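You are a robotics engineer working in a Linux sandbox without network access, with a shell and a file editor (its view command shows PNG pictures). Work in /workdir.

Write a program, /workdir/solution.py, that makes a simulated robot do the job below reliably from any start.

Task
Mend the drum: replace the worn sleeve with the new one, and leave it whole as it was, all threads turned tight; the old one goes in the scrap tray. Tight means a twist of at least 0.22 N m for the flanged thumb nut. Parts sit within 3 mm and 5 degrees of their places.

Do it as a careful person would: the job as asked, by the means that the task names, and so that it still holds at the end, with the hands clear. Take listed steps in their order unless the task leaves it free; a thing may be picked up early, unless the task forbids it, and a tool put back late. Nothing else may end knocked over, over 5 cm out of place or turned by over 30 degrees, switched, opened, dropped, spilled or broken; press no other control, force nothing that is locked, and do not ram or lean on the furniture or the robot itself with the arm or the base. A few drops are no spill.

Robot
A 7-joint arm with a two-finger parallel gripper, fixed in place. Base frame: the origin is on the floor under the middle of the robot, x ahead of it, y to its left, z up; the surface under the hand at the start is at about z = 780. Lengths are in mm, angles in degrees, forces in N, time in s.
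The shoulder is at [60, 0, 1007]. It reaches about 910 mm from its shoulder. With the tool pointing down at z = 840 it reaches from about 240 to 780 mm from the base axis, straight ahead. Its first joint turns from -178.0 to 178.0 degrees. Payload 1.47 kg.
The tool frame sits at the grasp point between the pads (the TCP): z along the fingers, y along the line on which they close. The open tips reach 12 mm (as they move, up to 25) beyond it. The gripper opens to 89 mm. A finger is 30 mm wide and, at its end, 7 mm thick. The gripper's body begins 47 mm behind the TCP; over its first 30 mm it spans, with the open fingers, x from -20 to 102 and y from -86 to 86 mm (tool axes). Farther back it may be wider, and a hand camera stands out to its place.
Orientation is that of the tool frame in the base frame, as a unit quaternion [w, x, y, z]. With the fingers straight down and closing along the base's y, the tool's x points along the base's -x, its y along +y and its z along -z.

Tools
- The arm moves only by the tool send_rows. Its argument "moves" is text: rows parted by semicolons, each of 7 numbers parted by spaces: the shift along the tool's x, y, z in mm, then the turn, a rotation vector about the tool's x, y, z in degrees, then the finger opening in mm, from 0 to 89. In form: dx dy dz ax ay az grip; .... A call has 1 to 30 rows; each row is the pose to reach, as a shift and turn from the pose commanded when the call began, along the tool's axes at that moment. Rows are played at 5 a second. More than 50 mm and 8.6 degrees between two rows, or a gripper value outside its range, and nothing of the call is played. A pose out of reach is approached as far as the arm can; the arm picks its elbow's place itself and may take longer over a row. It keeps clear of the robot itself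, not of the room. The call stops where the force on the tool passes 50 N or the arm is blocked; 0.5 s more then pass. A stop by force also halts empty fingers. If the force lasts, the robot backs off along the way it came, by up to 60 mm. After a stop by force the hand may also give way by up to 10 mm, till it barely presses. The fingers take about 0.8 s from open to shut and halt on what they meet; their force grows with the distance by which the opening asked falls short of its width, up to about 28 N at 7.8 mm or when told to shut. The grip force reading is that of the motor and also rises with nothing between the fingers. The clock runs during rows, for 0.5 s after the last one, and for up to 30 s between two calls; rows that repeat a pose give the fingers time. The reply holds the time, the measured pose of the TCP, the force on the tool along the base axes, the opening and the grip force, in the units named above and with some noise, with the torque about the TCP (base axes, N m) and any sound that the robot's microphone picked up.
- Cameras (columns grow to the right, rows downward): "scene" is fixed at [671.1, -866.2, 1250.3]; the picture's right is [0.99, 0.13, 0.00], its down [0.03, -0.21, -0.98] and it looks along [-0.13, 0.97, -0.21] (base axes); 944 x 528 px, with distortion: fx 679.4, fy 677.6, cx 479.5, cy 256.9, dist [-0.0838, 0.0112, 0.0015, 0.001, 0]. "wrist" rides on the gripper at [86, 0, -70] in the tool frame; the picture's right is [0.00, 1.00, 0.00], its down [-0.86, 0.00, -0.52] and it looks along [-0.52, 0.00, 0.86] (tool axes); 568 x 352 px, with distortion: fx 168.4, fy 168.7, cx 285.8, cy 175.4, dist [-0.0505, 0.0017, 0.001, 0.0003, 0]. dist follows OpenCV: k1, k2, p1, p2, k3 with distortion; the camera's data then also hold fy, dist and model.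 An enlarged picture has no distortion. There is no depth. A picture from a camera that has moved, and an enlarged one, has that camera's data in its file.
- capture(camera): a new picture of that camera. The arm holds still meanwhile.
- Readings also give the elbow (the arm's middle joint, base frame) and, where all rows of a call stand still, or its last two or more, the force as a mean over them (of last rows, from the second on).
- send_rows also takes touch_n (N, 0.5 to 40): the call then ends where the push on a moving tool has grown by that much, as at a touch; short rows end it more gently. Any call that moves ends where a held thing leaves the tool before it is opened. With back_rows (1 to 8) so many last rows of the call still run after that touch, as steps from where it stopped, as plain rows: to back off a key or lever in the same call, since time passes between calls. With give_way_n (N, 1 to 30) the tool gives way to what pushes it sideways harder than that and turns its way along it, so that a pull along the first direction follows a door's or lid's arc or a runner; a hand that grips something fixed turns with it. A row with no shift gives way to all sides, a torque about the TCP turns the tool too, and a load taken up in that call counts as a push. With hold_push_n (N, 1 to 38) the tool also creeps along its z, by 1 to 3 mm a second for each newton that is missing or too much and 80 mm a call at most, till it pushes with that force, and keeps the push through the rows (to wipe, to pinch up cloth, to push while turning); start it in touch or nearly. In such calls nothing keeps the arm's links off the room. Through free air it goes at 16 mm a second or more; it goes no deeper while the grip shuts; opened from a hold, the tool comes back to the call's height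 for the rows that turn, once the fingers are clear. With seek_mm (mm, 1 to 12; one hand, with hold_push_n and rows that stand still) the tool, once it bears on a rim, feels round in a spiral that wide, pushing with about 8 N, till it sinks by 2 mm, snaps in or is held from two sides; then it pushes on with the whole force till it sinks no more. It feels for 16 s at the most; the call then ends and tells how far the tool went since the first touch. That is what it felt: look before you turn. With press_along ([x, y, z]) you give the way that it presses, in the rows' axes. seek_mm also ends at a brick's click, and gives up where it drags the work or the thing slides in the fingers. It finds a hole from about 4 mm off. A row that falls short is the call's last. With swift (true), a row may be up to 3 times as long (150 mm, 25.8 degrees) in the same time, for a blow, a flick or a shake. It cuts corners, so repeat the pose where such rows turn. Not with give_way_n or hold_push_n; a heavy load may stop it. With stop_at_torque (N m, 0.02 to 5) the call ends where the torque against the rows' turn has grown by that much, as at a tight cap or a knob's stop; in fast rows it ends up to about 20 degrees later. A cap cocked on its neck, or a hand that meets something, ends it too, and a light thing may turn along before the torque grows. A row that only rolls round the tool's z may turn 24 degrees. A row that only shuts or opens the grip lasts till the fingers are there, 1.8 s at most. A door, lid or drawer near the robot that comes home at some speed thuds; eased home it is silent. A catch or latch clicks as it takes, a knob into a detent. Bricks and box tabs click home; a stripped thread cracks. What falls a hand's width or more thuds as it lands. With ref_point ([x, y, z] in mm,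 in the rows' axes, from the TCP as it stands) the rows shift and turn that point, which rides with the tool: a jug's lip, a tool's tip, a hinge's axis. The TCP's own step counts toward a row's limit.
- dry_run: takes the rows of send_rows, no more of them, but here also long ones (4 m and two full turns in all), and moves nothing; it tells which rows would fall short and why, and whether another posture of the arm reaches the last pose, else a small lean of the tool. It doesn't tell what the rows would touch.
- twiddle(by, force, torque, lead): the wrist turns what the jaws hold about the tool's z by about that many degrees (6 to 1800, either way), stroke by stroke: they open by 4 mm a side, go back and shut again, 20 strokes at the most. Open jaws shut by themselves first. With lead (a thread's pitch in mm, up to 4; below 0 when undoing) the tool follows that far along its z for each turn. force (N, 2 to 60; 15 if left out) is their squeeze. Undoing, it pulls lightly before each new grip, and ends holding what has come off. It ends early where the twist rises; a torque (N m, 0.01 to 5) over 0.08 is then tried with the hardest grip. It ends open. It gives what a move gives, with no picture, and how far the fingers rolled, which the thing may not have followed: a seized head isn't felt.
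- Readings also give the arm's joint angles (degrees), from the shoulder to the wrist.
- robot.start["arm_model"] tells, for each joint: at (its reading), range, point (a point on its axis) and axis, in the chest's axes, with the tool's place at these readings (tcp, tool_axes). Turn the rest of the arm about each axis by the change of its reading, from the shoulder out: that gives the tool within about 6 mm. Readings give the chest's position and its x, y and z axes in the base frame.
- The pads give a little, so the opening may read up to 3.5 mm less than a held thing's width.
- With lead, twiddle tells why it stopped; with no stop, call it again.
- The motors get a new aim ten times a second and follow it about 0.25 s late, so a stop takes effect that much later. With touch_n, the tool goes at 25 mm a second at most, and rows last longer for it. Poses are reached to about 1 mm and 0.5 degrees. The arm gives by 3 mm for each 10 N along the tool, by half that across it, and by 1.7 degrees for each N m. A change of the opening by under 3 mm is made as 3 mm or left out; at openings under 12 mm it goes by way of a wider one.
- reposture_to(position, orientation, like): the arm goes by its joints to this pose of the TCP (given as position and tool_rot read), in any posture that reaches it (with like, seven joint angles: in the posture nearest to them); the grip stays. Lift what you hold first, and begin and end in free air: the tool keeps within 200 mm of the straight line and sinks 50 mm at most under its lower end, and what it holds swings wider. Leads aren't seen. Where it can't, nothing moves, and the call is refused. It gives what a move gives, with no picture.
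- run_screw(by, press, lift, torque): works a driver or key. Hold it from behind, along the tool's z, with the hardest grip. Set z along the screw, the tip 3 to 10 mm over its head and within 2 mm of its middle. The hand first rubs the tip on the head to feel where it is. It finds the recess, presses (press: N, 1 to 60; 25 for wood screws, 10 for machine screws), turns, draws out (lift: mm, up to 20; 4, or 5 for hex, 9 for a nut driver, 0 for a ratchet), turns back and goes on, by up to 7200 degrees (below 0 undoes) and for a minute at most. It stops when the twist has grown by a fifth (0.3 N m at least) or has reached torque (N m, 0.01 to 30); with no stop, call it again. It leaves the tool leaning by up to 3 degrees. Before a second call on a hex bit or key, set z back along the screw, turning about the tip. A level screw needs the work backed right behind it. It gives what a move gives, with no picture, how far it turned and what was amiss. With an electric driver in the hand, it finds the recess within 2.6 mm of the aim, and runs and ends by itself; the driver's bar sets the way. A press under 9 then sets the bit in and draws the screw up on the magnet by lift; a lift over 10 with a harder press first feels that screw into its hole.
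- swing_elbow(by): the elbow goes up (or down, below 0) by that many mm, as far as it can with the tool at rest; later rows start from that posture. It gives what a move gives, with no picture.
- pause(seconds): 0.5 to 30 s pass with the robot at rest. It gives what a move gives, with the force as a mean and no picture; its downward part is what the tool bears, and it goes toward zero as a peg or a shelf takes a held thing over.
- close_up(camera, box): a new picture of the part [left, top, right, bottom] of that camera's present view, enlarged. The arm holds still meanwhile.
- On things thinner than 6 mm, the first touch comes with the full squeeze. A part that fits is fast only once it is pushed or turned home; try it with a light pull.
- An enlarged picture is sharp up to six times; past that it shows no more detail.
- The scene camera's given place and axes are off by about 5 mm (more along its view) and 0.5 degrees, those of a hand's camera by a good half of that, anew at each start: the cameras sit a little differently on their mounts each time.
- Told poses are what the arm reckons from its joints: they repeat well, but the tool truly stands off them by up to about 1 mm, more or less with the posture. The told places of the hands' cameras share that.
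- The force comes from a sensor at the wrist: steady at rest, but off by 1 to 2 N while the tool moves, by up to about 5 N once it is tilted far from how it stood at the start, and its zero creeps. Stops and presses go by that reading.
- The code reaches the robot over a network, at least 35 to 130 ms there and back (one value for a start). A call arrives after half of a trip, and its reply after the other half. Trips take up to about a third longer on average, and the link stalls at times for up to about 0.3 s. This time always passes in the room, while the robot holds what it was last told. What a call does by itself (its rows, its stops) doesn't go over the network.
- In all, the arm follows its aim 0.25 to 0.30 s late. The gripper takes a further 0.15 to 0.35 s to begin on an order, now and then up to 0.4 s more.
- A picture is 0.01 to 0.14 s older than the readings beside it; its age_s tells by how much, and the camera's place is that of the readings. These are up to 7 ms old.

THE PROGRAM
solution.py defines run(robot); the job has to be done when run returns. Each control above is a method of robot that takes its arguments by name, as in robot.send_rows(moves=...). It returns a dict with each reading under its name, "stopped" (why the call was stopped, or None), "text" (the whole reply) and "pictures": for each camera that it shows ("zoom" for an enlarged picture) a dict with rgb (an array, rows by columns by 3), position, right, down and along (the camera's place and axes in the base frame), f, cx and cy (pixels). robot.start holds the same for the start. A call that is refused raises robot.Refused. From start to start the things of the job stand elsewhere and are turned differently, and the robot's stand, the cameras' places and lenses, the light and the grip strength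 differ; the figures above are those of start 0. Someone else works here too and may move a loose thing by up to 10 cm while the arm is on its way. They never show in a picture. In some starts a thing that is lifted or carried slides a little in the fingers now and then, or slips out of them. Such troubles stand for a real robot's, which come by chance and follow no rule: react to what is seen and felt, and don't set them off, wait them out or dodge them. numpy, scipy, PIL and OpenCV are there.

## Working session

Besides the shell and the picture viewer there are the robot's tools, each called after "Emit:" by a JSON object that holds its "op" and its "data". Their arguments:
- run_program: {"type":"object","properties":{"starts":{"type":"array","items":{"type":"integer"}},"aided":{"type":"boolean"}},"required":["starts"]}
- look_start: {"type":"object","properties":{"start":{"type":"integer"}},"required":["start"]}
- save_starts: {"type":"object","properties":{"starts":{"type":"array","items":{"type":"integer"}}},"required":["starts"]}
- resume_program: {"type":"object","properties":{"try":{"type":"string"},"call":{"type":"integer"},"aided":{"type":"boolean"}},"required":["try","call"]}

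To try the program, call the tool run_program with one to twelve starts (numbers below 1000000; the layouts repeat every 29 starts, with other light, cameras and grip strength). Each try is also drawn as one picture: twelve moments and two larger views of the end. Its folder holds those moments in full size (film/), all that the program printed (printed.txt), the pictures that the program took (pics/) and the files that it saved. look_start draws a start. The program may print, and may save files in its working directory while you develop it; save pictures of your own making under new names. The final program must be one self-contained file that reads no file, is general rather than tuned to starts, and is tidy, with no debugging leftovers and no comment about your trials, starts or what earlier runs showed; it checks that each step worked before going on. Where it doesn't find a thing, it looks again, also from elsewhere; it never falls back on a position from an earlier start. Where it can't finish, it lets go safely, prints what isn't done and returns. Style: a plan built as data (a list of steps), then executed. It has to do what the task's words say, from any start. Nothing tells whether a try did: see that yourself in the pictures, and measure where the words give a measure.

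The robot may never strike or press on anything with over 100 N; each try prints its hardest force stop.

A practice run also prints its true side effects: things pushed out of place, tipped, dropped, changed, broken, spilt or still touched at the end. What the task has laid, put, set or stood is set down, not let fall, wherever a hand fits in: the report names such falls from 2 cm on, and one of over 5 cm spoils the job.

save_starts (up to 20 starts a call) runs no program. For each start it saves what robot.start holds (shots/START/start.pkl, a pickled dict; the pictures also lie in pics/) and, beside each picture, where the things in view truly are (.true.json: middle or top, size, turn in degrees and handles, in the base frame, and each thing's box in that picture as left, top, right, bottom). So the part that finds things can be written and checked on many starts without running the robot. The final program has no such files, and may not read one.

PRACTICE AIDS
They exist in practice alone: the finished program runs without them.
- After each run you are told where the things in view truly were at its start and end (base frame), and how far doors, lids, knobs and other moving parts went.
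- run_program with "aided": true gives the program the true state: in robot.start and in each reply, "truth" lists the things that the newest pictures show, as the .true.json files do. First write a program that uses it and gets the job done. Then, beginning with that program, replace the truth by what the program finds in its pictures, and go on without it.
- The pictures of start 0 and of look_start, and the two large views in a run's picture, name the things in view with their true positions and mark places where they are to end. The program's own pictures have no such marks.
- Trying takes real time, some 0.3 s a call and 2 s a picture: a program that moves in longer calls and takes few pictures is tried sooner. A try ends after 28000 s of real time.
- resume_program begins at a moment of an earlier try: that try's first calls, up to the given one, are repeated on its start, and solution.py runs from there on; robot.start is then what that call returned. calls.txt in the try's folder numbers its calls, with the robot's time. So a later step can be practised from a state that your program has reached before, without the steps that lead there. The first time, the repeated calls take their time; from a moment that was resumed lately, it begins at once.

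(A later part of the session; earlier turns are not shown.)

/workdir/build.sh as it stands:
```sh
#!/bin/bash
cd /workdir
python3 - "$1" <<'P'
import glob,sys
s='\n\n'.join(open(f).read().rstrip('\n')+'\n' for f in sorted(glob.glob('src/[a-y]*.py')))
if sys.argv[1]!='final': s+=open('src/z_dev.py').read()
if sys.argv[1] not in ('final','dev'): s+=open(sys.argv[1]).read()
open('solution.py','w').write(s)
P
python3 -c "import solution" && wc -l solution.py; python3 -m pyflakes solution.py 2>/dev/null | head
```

Emit:
{"op": "run_program", "data": {"starts": [116,117,118,120,121,122,123,124], "aided": true}}

```text
start 116: the program ran to its end; ended at 1101 s after 600 calls; force stops 0; side effects: none; picture: runs/024_start116/film.png
truly, at the start (base frame, mm): arbor block middle [596.0, 297.0, 867.0], turned -47.0 degrees; new sleeve middle [718.0, 167.0, 796.0], turned -43.0 degrees; spacer ring middle [596.0, 297.0, 848.0], turned -47.0 degrees; blue sleeve middle [596.0, 297.0, 870.0], turned -47.0 degrees; spacer ring middle [596.0, 297.0, 892.0], turned -47.0 degrees; yellow sleeve middle [596.0, 297.0, 914.0], turned -47.0 degrees; flanged thumb nut middle [596.0, 297.0, 940.0], turned -47.0 degrees; worn sleeve middle [596.0, 297.0, 826.0], turned -47.0 degrees; scrap top [452.0, 398.0, 784.0], turned -63.0 degrees; wooden holder middle [509.0, 141.0, 859.0], turned -45.0 degrees
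truly, at the end (base frame, mm): arbor block middle [596.0, 297.0, 867.0], turned -47.0 degrees; new sleeve middle [596.0, 297.0, 826.0], turned -179.0 degrees; spacer ring middle [596.0, 297.0, 848.0], turned -65.0 degrees; blue sleeve middle [596.0, 297.0, 870.0], turned -47.0 degrees; spacer ring middle [596.0, 298.0, 892.0], turned -47.0 degrees; yellow sleeve middle [596.0, 298.0, 914.0], turned -135.0 degrees; flanged thumb nut middle [596.0, 297.0, 940.0], turned -100.0 degrees; worn sleeve middle [453.0, 395.0, 800.0], turned 160.0 degrees; scrap top [452.0, 398.0, 784.0], turned -63.0 degrees; wooden holder middle [509.0, 141.0, 859.0], turned -45.0 degrees; scrap tray middle [452.0, 398.0, 797.0], turned -63.0 degrees; leaflet middle [770.0, 394.0, 913.0], turned -43.0 degrees
3 ['640 the yellow sleeve slipped out of the fingers', '717 the yellow sleeve has to be gripped anew', '904 the yellow sleeve has to be gripped anew']

start 117: the program ran to its end; ended at 1317 s after 651 calls; force stops 0; side effects: none; picture: runs/024_start117/film.png
truly, at the start (base frame, mm): arbor block middle [650.0, 129.0, 867.0], turned -102.0 degrees; new sleeve middle [674.0, 2.0, 796.0], turned -73.0 degrees; spacer ring middle [650.0, 129.0, 848.0], turned -102.0 degrees; blue sleeve middle [650.0, 129.0, 870.0], turned -102.0 degrees; spacer ring middle [650.0, 129.0, 892.0], turned -102.0 degrees; yellow sleeve middle [650.0, 129.0, 914.0], turned -102.0 degrees; flanged thumb nut middle [650.0, 129.0, 940.0], turned -102.0 degrees; worn sleeve middle [650.0, 129.0, 826.0], turned -102.0 degrees; scrap top [616.0, 321.0, 784.0], turned -87.0 degrees; wooden holder middle [510.0, 140.0, 859.0], turned -90.0 degrees
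truly, at the end (base frame, mm): arbor block middle [650.0, 129.0, 867.0], turned -102.0 degrees; new sleeve middle [650.0, 129.0, 826.0], turned -27.0 degrees; spacer ring middle [650.0, 129.0, 848.0], turned 38.0 degrees; blue sleeve middle [650.0, 129.0, 870.0], turned -102.0 degrees; spacer ring middle [650.0, 130.0, 892.0], turned -165.0 degrees; yellow sleeve middle [651.0, 129.0, 914.0], turned -97.0 degrees; flanged thumb nut middle [650.0, 129.0, 940.0], turned -121.0 degrees; worn sleeve middle [618.0, 320.0, 800.0], turned 101.0 degrees; scrap top [616.0, 321.0, 784.0], turned -87.0 degrees; wooden holder middle [510.0, 140.0, 859.0], turned -90.0 degrees; scrap tray middle [616.0, 321.0, 797.0], turned -87.0 degrees; leaflet middle [869.0, 111.0, 913.0], turned -89.0 degrees
9 ['228 the upper ring slipped out of the fingers', '348 the lower ring slipped out of the fingers', '398 the lower ring slipped out of the fingers', '734 the upper ring slipped out of the fingers']

start 118: the program ran to its end; ended at 1671 s after 679 calls; force stops 0; side effects: dr medium on the floor; picture: runs/024_start118/film.png
truly, at the start (base frame, mm): arbor block middle [448.0, -382.0, 867.0], turned -141.0 degrees; new sleeve middle [261.0, -532.0, 796.0], turned -129.0 degrees; spacer ring middle [448.0, -382.0, 848.0], turned -141.0 degrees; blue sleeve middle [448.0, -382.0, 870.0], turned -141.0 degrees; spacer ring middle [448.0, -382.0, 892.0], turned -141.0 degrees; yellow sleeve middle [448.0, -382.0, 914.0], turned -141.0 degrees; flanged thumb nut middle [448.0, -382.0, 940.0], turned -141.0 degrees; worn sleeve middle [448.0, -382.0, 826.0], turned -141.0 degrees; scrap top [565.0, -274.0, 784.0], turned -133.0 degrees; wooden holder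 middle [283.0, -297.0, 859.0], turned -135.0 degrees
truly, at the end (base frame, mm): arbor block middle [448.0, -382.0, 867.0], turned -141.0 degrees; new sleeve middle [261.0, -532.0, 796.0], turned -129.0 degrees; spacer ring middle [448.0, -382.0, 848.0], turned -141.0 degrees; spacer ring middle [454.0, -178.0, 786.0], turned -48.0 degrees; yellow sleeve middle [252.0, -427.0, 796.0], turned -132.0 degrees; flanged thumb nut middle [352.0, -476.0, 790.0], turned 24.0 degrees; worn sleeve middle [448.0, -382.0, 826.0], turned -141.0 degrees; scrap top [565.0, -275.0, 784.0], turned -133.0 degrees; scrap tray middle [565.0, -275.0, 797.0], turned -133.0 degrees; leaflet middle [562.0, -534.0, 913.0], turned -135.0 degrees; wooden holder middle [283.0, -297.0, 859.0], turned -135.0 degrees; long plinth middle [756.0, -586.0, 860.0], turned -116.0 degrees
Stopped, as the blue sleeve is nowhere to be seen. Not done: lay aside blue sleeve, lay aside lower ring, scrap worn sleeve, fit new sleeve, fit lower ring, fit blue sleeve, fit upper ring, fit yellow sleeve, screw on nut
13 ['208 the yellow sleeve slipped out of the fingers', '336 the blue sleeve slipped out of the fingers', '455 the blue sleeve is nowhere to be seen', '577 the blue sleeve is nowhere to be seen']

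start 120: the program ran to its end; ended at 1020 s after 526 calls; force stops 0; side effects: none; picture: runs/024_start120/film.png
truly, at the start (base frame, mm): arbor block middle [552.0, 19.0, 867.0], turned -61.0 degrees; new sleeve middle [665.0, -3.0, 796.0], turned -105.0 degrees; spacer ring middle [552.0, 19.0, 848.0], turned -61.0 degrees; blue sleeve middle [552.0, 19.0, 870.0], turned -61.0 degrees; spacer ring middle [552.0, 19.0, 892.0], turned -61.0 degrees; yellow sleeve middle [552.0, 19.0, 914.0], turned -61.0 degrees; flanged thumb nut middle [552.0, 19.0, 940.0], turned -61.0 degrees; worn sleeve middle [552.0, 19.0, 826.0], turned -61.0 degrees; scrap top [618.0, 397.0, 784.0], turned -98.0 degrees
truly, at the end (base frame, mm): arbor block middle [553.0, 19.0, 867.0], turned -62.0 degrees; new sleeve middle [553.0, 19.0, 826.0], turned -87.0 degrees; spacer ring middle [552.0, 19.0, 848.0], turned -63.0 degrees; blue sleeve middle [553.0, 19.0, 870.0], turned 111.0 degrees; spacer ring middle [553.0, 19.0, 892.0], turned 61.0 degrees; yellow sleeve middle [553.0, 20.0, 914.0], turned -61.0 degrees; flanged thumb nut middle [553.0, 19.0, 940.0], turned -128.0 degrees; worn sleeve middle [616.0, 395.0, 800.0], turned 167.0 degrees; scrap top [618.0, 397.0, 784.0], turned -98.0 degrees; wooden holder middle [510.0, 190.0, 859.0], turned -90.0 degrees; wooden holder middle [489.0, -266.0, 859.0], turned 7.0 degrees; wooden holder middle [595.0, -250.0, 859.0], turned 12.0 degrees; wooden holder middle [705.0, -263.0, 859.0], turned 5.0 degrees; wooden holder middle [396.0, -352.0, 859.0], turned -86.0 degrees
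5 ['458 the new sleeve has to be gripped anew', '598 the blue sleeve slipped out of the fingers', '667 the blue sleeve has to be gripped anew', '739 the fingers did not get the upper ring']

start 121: the program ran to its end; ended at 1154 s after 595 calls; force stops 0; side effects: none; picture: runs/024_start121/film.png
truly, at the start (base frame, mm): arbor block middle [391.0, 548.0, 867.0], turned -3.0 degrees; new sleeve middle [479.0, 557.0, 796.0], turned -4.0 degrees; spacer ring middle [391.0, 548.0, 848.0], turned -3.0 degrees; blue sleeve middle [391.0, 548.0, 870.0], turned -3.0 degrees; spacer ring middle [391.0, 548.0, 892.0], turned -3.0 degrees; yellow sleeve middle [391.0, 548.0, 914.0], turned -3.0 degrees; flanged thumb nut middle [391.0, 548.0, 940.0], turned -3.0 degrees; worn sleeve middle [391.0, 548.0, 826.0], turned -3.0 degrees; scrap top [48.0, 519.0, 784.0], turned -8.0 degrees; wooden holder middle [310.0, 410.0, 859.0], turned 0.0 degrees; scrap tray middle [48.0, 519.0, 797.0], turned -8.0 degrees
truly, at the end (base frame, mm): arbor block middle [391.0, 548.0, 867.0], turned -4.0 degrees; new sleeve middle [391.0, 548.0, 826.0], turned 35.0 degrees; spacer ring middle [391.0, 549.0, 848.0], turned 20.0 degrees; blue sleeve middle [391.0, 548.0, 870.0], turned 41.0 degrees; spacer ring middle [390.0, 549.0, 892.0], turned -4.0 degrees; yellow sleeve middle [390.0, 549.0, 914.0], turned -143.0 degrees; flanged thumb nut middle [391.0, 548.0, 940.0], turned -71.0 degrees; worn sleeve middle [53.0, 519.0, 800.0], turned 54.0 degrees; scrap top [48.0, 519.0, 784.0], turned -8.0 degrees; wooden holder middle [298.0, 408.0, 859.0], turned -8.0 degrees; leaflet middle [283.0, 765.0, 913.0], turned -2.0 degrees; scrap tray middle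 [48.0, 519.0, 797.0], turned -8.0 degrees
9 ['164 the nut slipped out of the fingers', '210 the nut slipped out of the fingers', '251 the nut slipped out of the fingers', '302 the nut slipped out of the fingers']

start 122: the program ran to its end; ended at 1024 s after 543 calls; force stops 0; side effects: none; picture: runs/024_start122/film.png
truly, at the start (base frame, mm): arbor block middle [158.0, -653.0, 867.0], turned 170.0 degrees; new sleeve middle [27.0, -682.0, 796.0], turned -158.0 degrees; spacer ring middle [158.0, -653.0, 848.0], turned 170.0 degrees; blue sleeve middle [158.0, -653.0, 870.0], turned 170.0 degrees; spacer ring middle [158.0, -653.0, 892.0], turned 170.0 degrees; yellow sleeve middle [158.0, -653.0, 914.0], turned 170.0 degrees; flanged thumb nut middle [158.0, -653.0, 940.0], turned 170.0 degrees; worn sleeve middle [158.0, -653.0, 826.0], turned 170.0 degrees; scrap top [408.0, -633.0, 784.0], turned 159.0 degrees; wooden holder middle [190.0, -510.0, 859.0], turned 180.0 degrees
truly, at the end (base frame, mm): arbor block middle [158.0, -653.0, 867.0], turned 170.0 degrees; new sleeve middle [158.0, -654.0, 826.0], turned -112.0 degrees; spacer ring middle [158.0, -654.0, 848.0], turned 151.0 degrees; blue sleeve middle [159.0, -653.0, 870.0], turned -176.0 degrees; spacer ring middle [159.0, -653.0, 892.0], turned 175.0 degrees; yellow sleeve middle [159.0, -653.0, 914.0], turned -179.0 degrees; flanged thumb nut middle [158.0, -653.0, 940.0], turned -51.0 degrees; worn sleeve middle [407.0, -633.0, 800.0], turned 50.0 degrees; scrap top [408.0, -633.0, 784.0], turned 159.0 degrees; wooden holder middle [190.0, -510.0, 859.0], turned 180.0 degrees; leaflet middle [240.0, -849.0, 913.0], turned 179.0 degrees; scrap tray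 middle [408.0, -633.0, 797.0], turned 159.0 degrees
4 ['479 the new sleeve slipped out of the fingers', '573 the lower ring slipped out of the fingers', '680 the blue sleeve slipped out of the fingers', '721 the blue sleeve slipped out of the fingers']

start 123: the program ran to its end; ended at 997 s after 530 calls; force stops 0; side effects: none; picture: runs/024_start123/film.png
truly, at the start (base frame, mm): arbor block middle [534.0, -33.0, 867.0], turned -40.0 degrees; new sleeve middle [591.0, -13.0, 820.0], turned -66.0 degrees; spacer ring middle [535.0, -33.0, 848.0], turned -37.0 degrees; blue sleeve middle [535.0, -33.0, 870.0], turned -37.0 degrees; spacer ring middle [535.0, -33.0, 892.0], turned -37.0 degrees; yellow sleeve middle [535.0, -33.0, 914.0], turned -36.0 degrees; flanged thumb nut middle [534.0, -33.0, 940.0], turned -36.0 degrees; worn sleeve middle [535.0, -33.0, 826.0], turned -37.0 degrees; scrap top [572.0, 305.0, 784.0], turned -103.0 degrees; wooden holder middle [410.0, 140.0, 859.0], turned -90.0 degrees
truly, at the end (base frame, mm): arbor block middle [534.0, -33.0, 867.0], turned -40.0 degrees; new sleeve middle [535.0, -34.0, 826.0], turned -59.0 degrees; spacer ring middle [535.0, -34.0, 848.0], turned -135.0 degrees; blue sleeve middle [534.0, -33.0, 870.0], turned 111.0 degrees; spacer ring middle [535.0, -34.0, 892.0], turned -35.0 degrees; yellow sleeve middle [534.0, -33.0, 914.0], turned -38.0 degrees; flanged thumb nut middle [534.0, -33.0, 940.0], turned 86.0 degrees; worn sleeve middle [572.0, 306.0, 800.0], turned 129.0 degrees; scrap top [572.0, 305.0, 784.0], turned -103.0 degrees; wooden holder middle [410.0, 140.0, 859.0], turned -90.0 degrees; wooden holder middle [495.0, -300.0, 859.0], turned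 12.0 degrees; wooden holder middle [389.0, -316.0, 859.0], turned 7.0 degrees; wooden holder middle [605.0, -313.0, 859.0], turned 5.0 degrees; wooden holder middle [513.0, -402.0, 859.0], turned -80.0 degrees
5 ['169 the nut slipped out of the fingers', '345 the blue sleeve slipped out of the fingers', '728 the fingers did not get the yellow sleeve', '739 the yellow sleeve is not where it was']

start 124: the program ran to its end; ended at 2204 s after 824 calls; force stops 0; side effects: none; picture: runs/024_start124/film.png
truly, at the start (base frame, mm): arbor block middle [546.0, 327.0, 867.0], turned -48.0 degrees; new sleeve middle [612.0, 251.0, 796.0], turned -36.0 degrees; spacer ring middle [546.0, 327.0, 848.0], turned -48.0 degrees; blue sleeve middle [546.0, 327.0, 870.0], turned -48.0 degrees; spacer ring middle [546.0, 327.0, 892.0], turned -48.0 degrees; yellow sleeve middle [546.0, 327.0, 914.0], turned -48.0 degrees; flanged thumb nut middle [546.0, 327.0, 940.0], turned -48.0 degrees; worn sleeve middle [546.0, 327.0, 826.0], turned -48.0 degrees; scrap top [307.0, 464.0, 784.0], turned -45.0 degrees; wooden holder middle [368.0, 283.0, 859.0], turned -45.0 degrees; scrap tray middle [307.0, 464.0, 797.0], turned -45.0 degrees
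truly, at the end (base frame, mm): arbor block middle [546.0, 327.0, 867.0], turned -48.0 degrees; new sleeve middle [612.0, 251.0, 796.0], turned -36.0 degrees; spacer ring middle [150.0, -183.0, 52.0], turned 53.0 degrees; blue sleeve middle [451.0, 405.0, 796.0], turned 129.0 degrees; spacer ring middle [501.0, 132.0, 786.0], turned -75.0 degrees; yellow sleeve middle [477.0, 206.0, 796.0], turned -22.0 degrees; flanged thumb nut middle [626.0, 157.0, 790.0], turned -158.0 degrees; worn sleeve middle [546.0, 327.0, 826.0], turned -48.0 degrees; scrap top [307.0, 464.0, 784.0], turned -45.0 degrees; scrap tray middle [307.0, 464.0, 797.0], turned -45.0 degrees; wooden holder middle [368.0, 283.0, 859.0], turned -45.0 degrees; leaflet middle [641.0, 503.0, 913.0], turned -45.0 degrees
, reach, self.load())
           ~~~~~~~~~~~~~^^^^^^^^^^^^^^^^^^^^^^^^^^^^
  File "solution.py", line 357, in look
    picture = self.arm.robot.close_up(camera='wrist', box=[int(value) for value in box])['pictures']['zoom']
              ~~~~~~~~~~~~~~~~~~~~~~~^^^^^^^^^^^^^^^^^^^^^^^^^^^^^^^^^^^^^^^^^^^^^^^^^^^
  File "solution.py", line 1623, in call
    if _L['clock'] > _LIMIT: raise SystemError('time limit')
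                             ^^^^^^^^^^^^^^^^^^^^^^^^^^^^^^^
SystemError: time limit

8 ['178 the hand met something on its way down', '357 the lower ring slipped out of the fingers', '406 the lower ring slipped out of the fingers', '761 the lower ring is nowhere to be seen']
```

```bash
cd /workdir && ./build.sh final && wc -l solution.py src/*.py && python3 -m pyflakes solution.py; ls
```

```text
1583 solution.py
  1583 solution.py
    95 src/a_head.py
    75 src/b_view.py
   206 src/c_arm.py
   104 src/d_map.py
   239 src/e_parts.py
   271 src/f_bench.py
   581 src/g_job.py
    77 src/z_dev.py
  3231 total
__pycache__
base.py
build.sh
c1.py
c2.py
d0.py
d1.py
d2.py
d3.py
d4.py
d5.py
d6.py
d7.py
e1.py
e2.py
e3.py
ed.py
h1.py
h2.py
h3.py
h4.py
h5.py
h6.py
h7.py
hands.pkl
hv.py
k1.py
k2.py
k3.py
kin.py
lay.py
lg.sh
lh.sh
lib.py
m1.py
m2.py
mont.py
p1.py
p2.py
p3.py
pics
rb.py
runs
shots
solution.py
src
src_old1
src_old2
src_old3
start0
summ.py
t1.py
t2.py
t3.py
t4.py
t5.py
t6.py
t7.py
t_.py
v
x1.py
x2.py
x3.py
x4.py
python3.13: No module named pyflakes
```

```bash
cd /workdir && cat src/g_job.py
```

```text
class Job:
    """The steps of the plan."""
    STROKE, FLATS = 270.0, 45.0  # A stroke at the nut is a whole number of its flats.

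    def __init__(self, robot):
        self.robot = robot
        self.arm = Arm(robot, self.check_grip)
        self.eye = Eye(self.arm)
        self.bench = Bench(self.arm.chain)
        self.shoulder = self.arm.chain.shoulder
        self.held = self.hold = None
        self.just_found = None
        self.ruled_out = []  # Places where a lost part only seemed to be.
        self.unloaded = np.zeros(3)

    # Moving about

    def swing(self):
        return self.bench.swing(self.arm.aim, self.arm.aim_axes)

    def load(self):
        """Points on the held part, in tool axes."""
        if not self.held:
            return []
        part, hold = self.held, self.hold
        rim = Rotation.align_vectors([hold.axis], [UP])[0].apply(part.girth * toward(np.arange(0, 360, 20)))
        return [hold.foot + rim + z * hold.axis for z in np.linspace(0, part.height, 4)]

    def rise(self):
        arm = self.arm
        level = HOVER - (arm.aim_axes @ GRIP)[2]
        if arm.aim[2] < level - 1:
            arm.follow([(at_height(arm.aim, min(arm.aim[2] + 10, level)), arm.aim_axes),
                        (at_height(arm.aim, level), arm.aim_axes)], step=25)

    def travel(self, point, axes):
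        """Take the grip point to a point above the things, passing over all that is in the way."""
        arm = self.arm
        self.rise()
        if abs(arm.joints[2]) > 35:
            arm.move(arm.aim + 60 * (UP - toward(bearing(arm.aim - self.shoulder))))
            arm.repose(arm.aim, arm.aim_axes)
        goal = point - axes @ GRIP
        ends = arm.chain.solve([arm.aim, goal], [arm.aim_axes, axes])[0]
        joints = np.linspace(*ends, int(np.abs(ends[1] - ends[0]).max() / 7) + 3)[1:-1]
        places, turns = arm.chain.forward(joints)[2:]
        lift = np.maximum(HOVER - (places + turns @ GRIP)[:, 2], 0)
        for _ in range(12):
            way = arm.chain.within_reach(places + np.outer(ndimage.maximum_filter1d(lift, 3), UP), turns)
            if not self.bench.relief:
                break
            near = self.bench.arm_room(arm.chain.solve(way, turns)[0], arm.opening, load=self.load()) < 15
            if not near.any():
                break
            lift += 12 * near
        if not arm.follow([*zip(way, turns), (goal, axes)], rest=1):
            raise Trouble(f'the arm was stopped on its way: {arm.stopped}')

    def hover(self, grasp, what):
        if grasp is None:
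            raise Trouble(f'there is no room for the hand at the {what}')
        self.travel(at_height(grasp.point, HOVER), grasp.axes)

    def descend(self, z):
        """Lower the TCP to that height, where it should touch nothing."""
        arm = self.arm
        if not arm.go_level(z, touch_n=6):
            self.bench.blocked.append((arm.place + arm.axes @ GRIP, arm.axes))
            raise Trouble('the hand met something on its way down')

    def look_from_above(self, target, reach, slant=20, swing=None):
        vantage = self.bench.vantage(target, slant, self.swing() if swing is None else swing)
        if vantage is None:
            return None
        self.travel(*vantage)
        return self.eye.look(target, reach, self.load())

    # Finding things

    def view_from(self, heading, radius, swing, tilt):
        """A whole picture from high above a point given by its heading and distance from the shoulder."""
        arm, axes = self.arm, lean(heading + swing, tilt)
        place = at_height(self.shoulder + radius * toward(heading), TABLE + 440) - axes @ CAMERA
        place = arm.chain.within_reach(place, axes)
        if arm.joint_way(place, axes) < 30:
            arm.move(place, axes, rest=1)
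        elif arm.aim[2] < TABLE + 340 or not arm.repose(place, axes):
            self.travel(place + axes @ GRIP, axes)
        return self.eye.look()

    def spot_drum(self):
        """Rough place of the drum: from the scene camera, else by looking round with the hand."""
        places = grid(self.shoulder, 850, 8, TABLE)
        first = View(self.robot.capture(camera='scene')['pictures']['scene'])
        others = (self.view_from(heading, 450, 120, 0) for heading in range(120, -121, -30))
        for view in itertools.chain([first], others):
            place, score = best_of(places, drum_score([view], places))
            if score > 0.2:
                return place
        raise Trouble('the drum is nowhere to be seen')

    def find_drum(self):
        """Find the drum, and use it to learn how the wrist camera sits."""
        arm, part = self.arm, self.bench.parts['yellow sleeve']
        place = self.spot_drum()
        heading = bearing(place - self.shoulder)
        radius = max(length((place - self.shoulder) * FLAT) - 100, 430)
        view = self.view_from(heading + np.degrees(180 / radius), radius, 110, 0)
        places = grid(place, 160, 3, TABLE)
        place, score = best_of(places, ndimage.gaussian_filter(drum_score([view], places), 2))
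        if score < 0.12:
            raise Trouble('the drum is not where it seemed to be')
        self.bench.set_arbor(place)
        views = []
        for swing, back, up in ((130, 100, 100), (130, 0, 0), (90, 80, 0), (0, 50, 0), (0, 0, 0), (-90, 80, 0), (-130, 0, 0)):
            arm.move(at_height(place - back * toward(heading), HOVER + up), lean(heading + swing), rest=1)
            views.append(self.eye.look(part.middle, 50))
        self.bench.set_arbor(self.eye.calibrate(views, part, part.foot))

    def survey(self):
        """Map the table round the drum from two arcs of views, and find the tray and the new sleeve."""
        bench = self.bench
        heading, radius = bearing(bench.arbor - self.shoulder), length((bench.arbor - self.shoulder) * FLAT)
        arcs = [[self.view_from(heading + np.degrees(way * aside / far), far, swing, tilt)
                 for aside in range(-240, 241, 80)]
                for far, swing, tilt, way in ((max(radius - 180, 400), -90, -15, 1),
                                              (np.clip(radius + 30, 590, 690), 0, -22, -1))]
        views = arcs[0] + arcs[1]
        places = grid(bench.arbor, 130, 4, TABLE)
        if length(best_of(places, drum_score(views, places))[0] - bench.arbor) > 15:
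            self.find_drum()
            raise Trouble('the drum has been moved')
        bench.block_turn = find_square(views, 'green', BLOCK_SIDE, at_height(bench.arbor, BLOCK_TOP), 3)[1]
        bench.tray, bench.tray_turn, score = find_square(views, 'orange', TRAY_SIDE, at_height(bench.arbor, TRAY_RIM), 500)
        if score < 0.12:
            raise Trouble('the scrap tray is nowhere to be seen')
        self.spot_new_sleeve(views)
        pairs = [pair for arc in arcs for way in (1, -1) for pair in itertools.pairwise(arc[::way])]
        bench.set_relief(Relief(pairs, bench.arbor))

    def spot_new_sleeve(self, views):
        bench, part = self.bench, self.bench.parts['new sleeve']
        feet = grid(bench.arbor, 450, 6, TABLE)
        feet[..., 2] = bench.ground(feet)
        seen = sum(view.sample(view.sight, feet) for view in views)
        tint = sum(view.wall_tint(part.colour, feet, part.radius, part.height) for view in views) / np.maximum(seen, 3)
        places = peaks(feet, tint, 0.1, 10)
        around = [grid(place, 10, 1, place[2]).reshape(-1, 3) for place in places]
        scores = [[] for _ in places]
        for view, k in itertools.product(views, range(len(places))):
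            if view.sample(view.sight, places[k][None]) > 0.5:
                scores[k].append(edge_score(view, part, around[k], UP, 1))
        found = [best_of(near, np.mean(some, 0)) for near, some in zip(around, scores) if len(some) > 1]
        foot, score = max(found, key=lambda entry: entry[1], default=(None, 0))
        if score < 0.25:
            raise Trouble('the new sleeve is nowhere to be seen')
        part.foot, part.axis = foot, UP

    def sight_arbor(self):
        """Find the arbor by the uppermost sleeve or ring on it. False if it is not about where it was."""
        bench = self.bench
        part = [part for part in bench.stack if part.name != 'nut'][-1]
        foot, score = locate(self.eye.look(part.middle, 45), part, part.foot, 14)
        if score > 0.45:
            bench.set_arbor(foot)
        return score > 0.45

    def find_block(self):
        """Look for the drum's block round the place where it was."""
        bench = self.bench
        for slant in (15, 28):
            view = self.look_from_above(at_height(bench.arbor, BLOCK_TOP), 200, slant)
            if view:
                place, angle, score = find_square([view], 'green', BLOCK_SIDE, at_height(bench.arbor, BLOCK_TOP), 150)
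                if score > 0.03:
                    bench.block_turn = angle
                    return bench.set_arbor(place)
        raise Trouble('the drum is not where it was')

    def find_tray(self):
        bench = self.bench
        for slant in (8, 20):
            view = self.look_from_above(bench.tray, 220, slant)
            if view:
                place, angle, score = find_square([view], 'orange', TRAY_SIDE, bench.tray, 150)
                if score > 0.1:
                    moved = length(place - bench.tray) > 25
                    bench.tray, bench.tray_turn = place, angle
                    if not moved:
                        return
        raise Trouble('the scrap tray is not where it was')

    def sight_part(self, part, reach):
        """Find a loose part within reach of where it was. If it is not there, it has to be looked for."""
        view = self.eye.look(part.middle, 45)
        foot, score = locate(view, part, part.foot, reach, part.axis)
        if score > 0.45 and has_colour([view], part, foot, part.axis):
            part.foot = foot
        elif part is not self.just_found:
            part.axis = None
            raise Trouble(f'the {part.name} is not where it was')

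    def search(self, part):
        """Look for a part in any pose: on the arbor if it was lost there, then round its last place."""
        last = at_height(part.foot, TABLE)
        if length(last - self.bench.arbor) < 40 and self.is_on_arbor(part):
            return
        for place in self.likely_places(part, last):
            if self.inspect(part, place):
                self.just_found = part
                return
            self.ruled_out.append(place)
        self.ruled_out.clear()
        raise Trouble(f'the {part.name} is nowhere to be seen')

    def likely_places(self, part, last):
        """Places where the part seems to be, from ever wider rounds of views; the doubtful ones after each round."""
        for far, spacing in ((0, 360), (180, 60), (380, 30)):
            doubtful = []
            for station in last + far * toward(np.arange(0, 360, spacing)):
                places = self.bench.open_places(station, 150, 4, self.ruled_out)
                view = len(places) > 500 and self.look_from_above(places.mean(0), 150, 12)
                seen = sorted(sightings(view, part, places), key=lambda entry: -entry[0]) if view else []
                yield from (place for fit, place in seen if fit > 65)
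                doubtful += [entry for entry in seen if entry[0] <= 65]
            yield from (place for _, place in sorted(doubtful, key=lambda entry: -entry[0])[:3])

    def is_on_arbor(self, part):
        bench = self.bench
        feet = bench.arbor * FLAT + np.arange(bench.stack_top(), ARBOR_TIP + 1, 0.5)[:, None] * UP
        view = self.look_from_above(feet[0] + part.height * UP, 60, 35)
        if not view:
            return False
        foot = best_of(feet, edge_score(view, part, feet, UP, 0.7))[0]
        found = locate(view, part, foot, 2)[1] > 0.5 and has_colour([view], part, foot, UP)
        if found:
            bench.mount(part, foot[2])
        return found

    def inspect(self, part, place):
        """Look at the place from two sides, and note the part's pose if it is there."""
        views, places = [], self.bench.open_places(place, 12, 3)
        for swing, least in ((self.swing(), 55), (-np.copysign(90, self.swing()), 78)):
            view = len(places) and self.look_from_above(place, 50, 25, swing)
            if not view:
                return False
            views.append(view)
            fit, foot, axis = find_pose(views, part, places)
            if fit < least or not has_colour(views, part, foot, axis):
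                return False
        part.foot, part.axis = foot, axis
        return True

    # Holding

    def close_on(self, part, hold):
        least, most = part.span(hold)
        self.arm.set_opening(least - 12)
        if not least - 5 < self.arm.width < most + 3:
            self.arm.set_opening(part.opening(hold))
            if part is self.just_found:
                self.ruled_out.append(part.middle)
            raise Trouble(f'the fingers did not get the {part.name}')

    def take(self, part):
        """Note that the gripped part is in the hand, and how it sits there."""
        if part in self.bench.stack:
            self.bench.stack.remove(part)
        self.held = part
        self.ruled_out.clear()
        self.note_hold(part.foot, part.axis)
        part.axis = None

    def note_hold(self, foot, axis):
        self.hold = self.held.centred(Hold((foot - self.arm.place) @ self.arm.axes, axis @ self.arm.axes))

    def check_grip(self):
        arm, part = self.arm, self.held
        if part and 'left' in str(arm.stopped):
            arm.move(arm.aim, rest=5)
        if part and arm.width < arm.opening + 4:
            self.held, part.foot = None, arm.place + arm.axes @ self.hold.foot
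            raise Trouble(f'the {part.name} slipped out of the fingers')

    def has_slid(self):
        """Look at the held part, and note its new hold if it has slid or tipped in the fingers."""
        arm, part = self.arm, self.held
        if self.hold.by_faces:
            return False
        expected, along = arm.place + arm.axes @ self.hold.foot, arm.axes @ self.hold.axis
        view = self.eye.look(expected + part.height / 2 * along, 38)
        pose = slid_to(view, part, expected, along, arm.axes[:, 1])
        if pose:
            self.note_hold(*pose)
        return bool(pose)

    def let_go(self, part):
        self.held = None
        self.arm.set_opening(part.opening(self.hold))
        self.rise()

    def fetch(self, part):
        """Get the part into the hand from wherever it is."""
        if self.held is part:
            return
        if part.axis is None:
            self.search(part)
        try:
            (self.pull_off if part in self.bench.stack else self.pick_up)(part)
        finally:
            self.just_found = None

    def pick_up(self, part):
        arm, bench = self.arm, self.bench
        for _ in range(5):
            grasp = bench.table_grasp(part, self.swing())
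            if grasp is None:
                part.axis = None
                raise Trouble(f'there is no room for the hand at the {part.name}')
            self.rise()
            arm.opening = part.opening(grasp.hold)
            self.hover(grasp, part.name)
            self.descend(grasp.place(part.foot)[2] + 75)
            arm.feel()
            self.sight_part(part, 20)
            if length(part.foot - grasp.foot) < max(grasp.room / 3, 2.5):
                break
        else:
            raise Trouble(f'the hand does not get at the {part.name}')
        place = grasp.place(part.foot)
        arm.move(at_height(place, arm.aim[2]))
        self.descend(place[2] + 2 * part.foot_level(part.axis) + part.height * part.axis[2] + 3)
        arm.settle(at_height(place, arm.aim[2]), grasp.axes, 1.5)
        self.descend(place[2])
        arm.settle(place, grasp.axes, 0.8)
        self.close_on(part, grasp.hold)
        self.take(part)
        self.rise()

    def set_down(self, choose, what):
        """Set the held part down where choose() tells, and see that it stands there."""
        arm, part = self.arm, self.held
        for _ in range(3):
            grasp = choose()
            self.hover(grasp, what)
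            if not self.has_slid():
                break
        level = grasp.place(grasp.foot)[2] - min(clearance(part, grasp.hold, grasp.axes), 0)
        self.descend(level + 12)
        if arm.go_level(level - 7, 1.5, touch_n=3):
            raise Trouble(f'the {part.name} found no ground at the {what}')
        part.axis = part.settled(grasp.axes @ grasp.hold.axis)
        part.foot = at_height(grasp.foot, self.bench.ground(grasp.foot) + part.foot_level(part.axis))
        self.let_go(part)
        self.sight_part(part, 12)

    def put_aside(self):
        self.set_down(lambda: self.bench.free_spot(self.held, self.hold, self.swing()), 'table')

    def grip_anew(self, part):
        self.put_aside()
        raise Trouble(f'the {part.name} has to be gripped anew')

    # At the arbor

    def go_to_arbor(self, part, level, swing):
        """Hover over the arbor, having seen that it is there and how the held part sits."""
        bench = self.bench
        for _ in range(5):
            before, hold = bench.arbor, self.hold if self.held else part.hold
            if not suits_arbor(part, hold, level):
                self.grip_anew(part)
            if part.threaded:
                grasp = Grasp(before, hold, lean(bearing(before - self.shoulder) + swing))
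            else:
                grasp = bench.arbor_grasp(part, level, hold)
            self.hover(grasp, 'drum')
            if not self.sight_arbor():
                self.find_block()
            elif length(bench.arbor - before) < 5 and not (self.held and self.has_slid()):
                return grasp
        raise Trouble('the arbor is not to be made out')

    def pull_off(self, part):
        arm, bench = self.arm, self.bench
        self.rise()
        arm.opening = part.opening(part.hold)
        grasp = self.go_to_arbor(part, part.foot[2], -self.STROKE / 2)
        place, level = grasp.place(part.foot), arm.aim[2]
        arm.settle(at_height(place, level), grasp.axes, 1.5)
        self.descend(place[2])
        arm.settle(place, grasp.axes, 0.8)
        self.unloaded = arm.force
        self.close_on(part, part.hold)
        arm.ease(self.unloaded)
        if part.threaded:
            self.unscrew(part)
            part.foot = at_height(part.foot, arm.place[2] - part.hold.foot[2])
        self.take(part)
        gripped = arm.aim[2]
        for _ in range(8):
            if arm.go_level(level, touch_n=7):
                return
            arm.ease(self.unloaded)
        arm.go_level(gripped, touch_n=12)
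        bench.mount(part, part.foot[2])
        self.let_go(part)
        raise Trouble(f'the {part.name} sticks on the arbor')

    def wind_back(self, nut, way):
        """Open the fingers and turn the hand to where a stroke begins; way is 1 for a clockwise stroke."""
        self.arm.set_opening(2 * nut.radius + 11)
        self.arm.roll(self.FLATS * round((self.swing() - way * self.STROKE / 2) / self.FLATS))

    def stroke(self, nut, way, **options):
        """Turn the gripped nut along its thread, bearing down on it near its seat. False if its twist stopped the hand."""
        arm, turns = self.arm, self.turns_from_seat(nut)
        level, before = arm.aim[2], arm.joints[6]
        if turns < 1:
            arm.go_level(level - 7, 2)
        ran_free = arm.roll(way * self.STROKE, way * PITCH * self.STROKE / 360, 12 if turns < 1 else 23.5, **options)
        sunk = PITCH * min(way * abs(arm.joints[6] - before) / 360, turns + 0.5)
        nut.foot = nut.foot - sunk * UP
        if turns < 1:
            arm.go_level(level - sunk, 2)
        return ran_free

    def turns_from_seat(self, nut):
        under = self.bench.stack[-2]
        return (nut.foot[2] - under.foot[2] - under.height) / PITCH

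    def unscrew(self, nut):
        """Turn the nut stroke by stroke until it follows a light pull."""
        arm = self.arm
        for _ in range(15):
            self.stroke(nut, -1)
            if self.turns_from_seat(nut) > THREAD / PITCH + 0.5:
                level = arm.aim[2]
                if arm.go_level(level + 5, 1, touch_n=5) and (arm.feel() - self.unloaded)[2] > -4:
                    return
                arm.go_level(level - 1)
                nut.foot = nut.foot - UP
            self.wind_back(nut, -1)
            self.close_on(nut, nut.hold)
        arm.set_opening(nut.opening(nut.hold))
        raise Trouble('the nut does not come off')

    def thread(self, part):
        """Lower the held part over the arbor until it rests."""
        arm, bench = self.arm, self.bench
        rest = bench.stack_top() + THREAD * part.threaded
        for _ in range(3):
            grasp = self.go_to_arbor(part, rest, self.STROKE / 2)
            lowest = grasp.place(bench.arbor * FLAT)
            arm.settle(lowest + (ARBOR_TIP + 6) * UP, grasp.axes)
            self.unloaded = arm.force
            if self.slip_on(part, rest, lowest[2]):
                return
            arm.ease(self.unloaded)
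            arm.go_level(lowest[2] + ARBOR_TIP + 6)
        self.grip_anew(part)

    def slip_on(self, part, rest, lift):
        """Feel the way down the arbor. lift is the height of the TCP over the part's foot."""
        arm = self.arm
        for edge, radius in ((ARBOR_TIP, 4), (SHOULDER, 6)):
            if edge > rest:
                if not self.pass_edge(edge - 8 + lift, max(part.bore - radius, 1.5)):
                    return False
                arm.ease(self.unloaded)
        for push in (6, 9, 12, 15):
            done = arm.go_level(rest + 6 + lift, touch_n=push)
            arm.ease(self.unloaded)
            if done:
                break
        else:
            return False
        for push in (3, 6):
            arm.go_level(rest - 7 + lift, 1.2, touch_n=push)
            if arm.place[2] - lift < rest + 1.5:
                break
        return abs(arm.place[2] - lift - rest) < 5

    def pass_edge(self, z, spread):
        """Lower the TCP to that height, trying to each side in turn while the held part catches on the arbor."""
        arm, middle, axes = self.arm, self.arm.aim, self.arm.aim_axes
        sides = spread * toward(bearing(axes[:, 0]) + np.array([0, 180, 60, 240, 120, 300]))
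        return arm.go_level(z, 2.5, touch_n=5) or any(
            arm.follow([(at_height(place, level), axes) for level in (arm.aim[2] + 2, z)], 2, touch_n=6)
            for place in middle + np.vstack([sides, 2 * sides]))

    def screw_down(self, nut):
        """Run the nut down its thread until it has stopped the hand twice. True if that was at its seat."""
        stops = 0
        for _ in range(14):
            if not self.stroke(nut, 1, stop_at_torque=TIGHT) and self.turns_from_seat(nut) < 1:
                stops += 1
            self.wind_back(nut, 1)
            if stops == 2:
                break
            self.close_on(nut, nut.hold)
        return stops > 0

    # Steps

    def lay_aside(self, part):
        self.fetch(part)
        self.put_aside()

    def scrap(self, part):
        bench = self.bench
        if part.axis is None and not self.held:
            self.search(part)
        if not bench.in_tray(part) or bench.table_grasp(part):
            self.fetch(part)
            self.find_tray()
            if not bench.tray_grasp(part, self.hold):
                self.grip_anew(part)
            self.set_down(lambda: bench.tray_grasp(part, self.hold), 'scrap tray')
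        self.find_tray()
        if not bench.in_tray(part):
            part.axis = None
            raise Trouble(f'the {part.name} is not in the scrap tray')

    def fit(self, part):
        bench = self.bench
        self.fetch(part)
        self.thread(part)
        bench.mount(part, bench.stack_top())
        self.let_go(part)
        if not self.sight_arbor():
            bench.stack.remove(part)
            part.axis = None
            raise Trouble(f'the {part.name} is not on the arbor')

    def screw_on(self, nut):
        self.fetch(nut)
        self.thread(nut)
        self.held = None
        self.bench.mount(nut, self.bench.stack_top() + THREAD)
        tight = self.screw_down(nut) and any(self.arm.twist(reserve * TIGHT) for reserve in (1.5, 1.4, 1.3, 1.15))
        self.let_go(nut)
        if not tight:
            raise Trouble('the nut does not get tight')

    def withdraw(self):
        arm = self.arm
        if self.held:
            self.put_aside()
        self.rise()
        arm.move(arm.aim + 90 * (UP - toward(bearing(arm.aim - self.shoulder))))


PLAN = [
    (Job.find_drum,), (Job.survey,),
    (Job.lay_aside, 'nut'), (Job.lay_aside, 'yellow sleeve'), (Job.lay_aside, 'upper ring'),
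    (Job.lay_aside, 'blue sleeve'), (Job.lay_aside, 'lower ring'), (Job.scrap, 'worn sleeve'),
    (Job.fit, 'new sleeve'), (Job.fit, 'lower ring'), (Job.fit, 'blue sleeve'),
    (Job.fit, 'upper ring'), (Job.fit, 'yellow sleeve'), (Job.screw_on, 'nut'),
]


def attempt(job, step, *names):
    """Try a step until it has worked. Gives None then, else the last trouble."""
    for _ in range(12):
        try:
            return step(job, *(job.bench.parts[name] for name in names))
        except (Trouble, job.robot.Refused) as trouble:
            reason = trouble
    return reason


def run(robot):
    job = Job(robot)
    for number, entry in enumerate(PLAN):
        trouble = attempt(job, *entry)
        if trouble:
            rest = [' '.join([step.__name__.replace('_', ' '), *names]) for step, *names in PLAN[number:]]
            print(f'Stopped, as {trouble}. Not done:', ', '.join(rest))
            break
    attempt(job, Job.withdraw)
```

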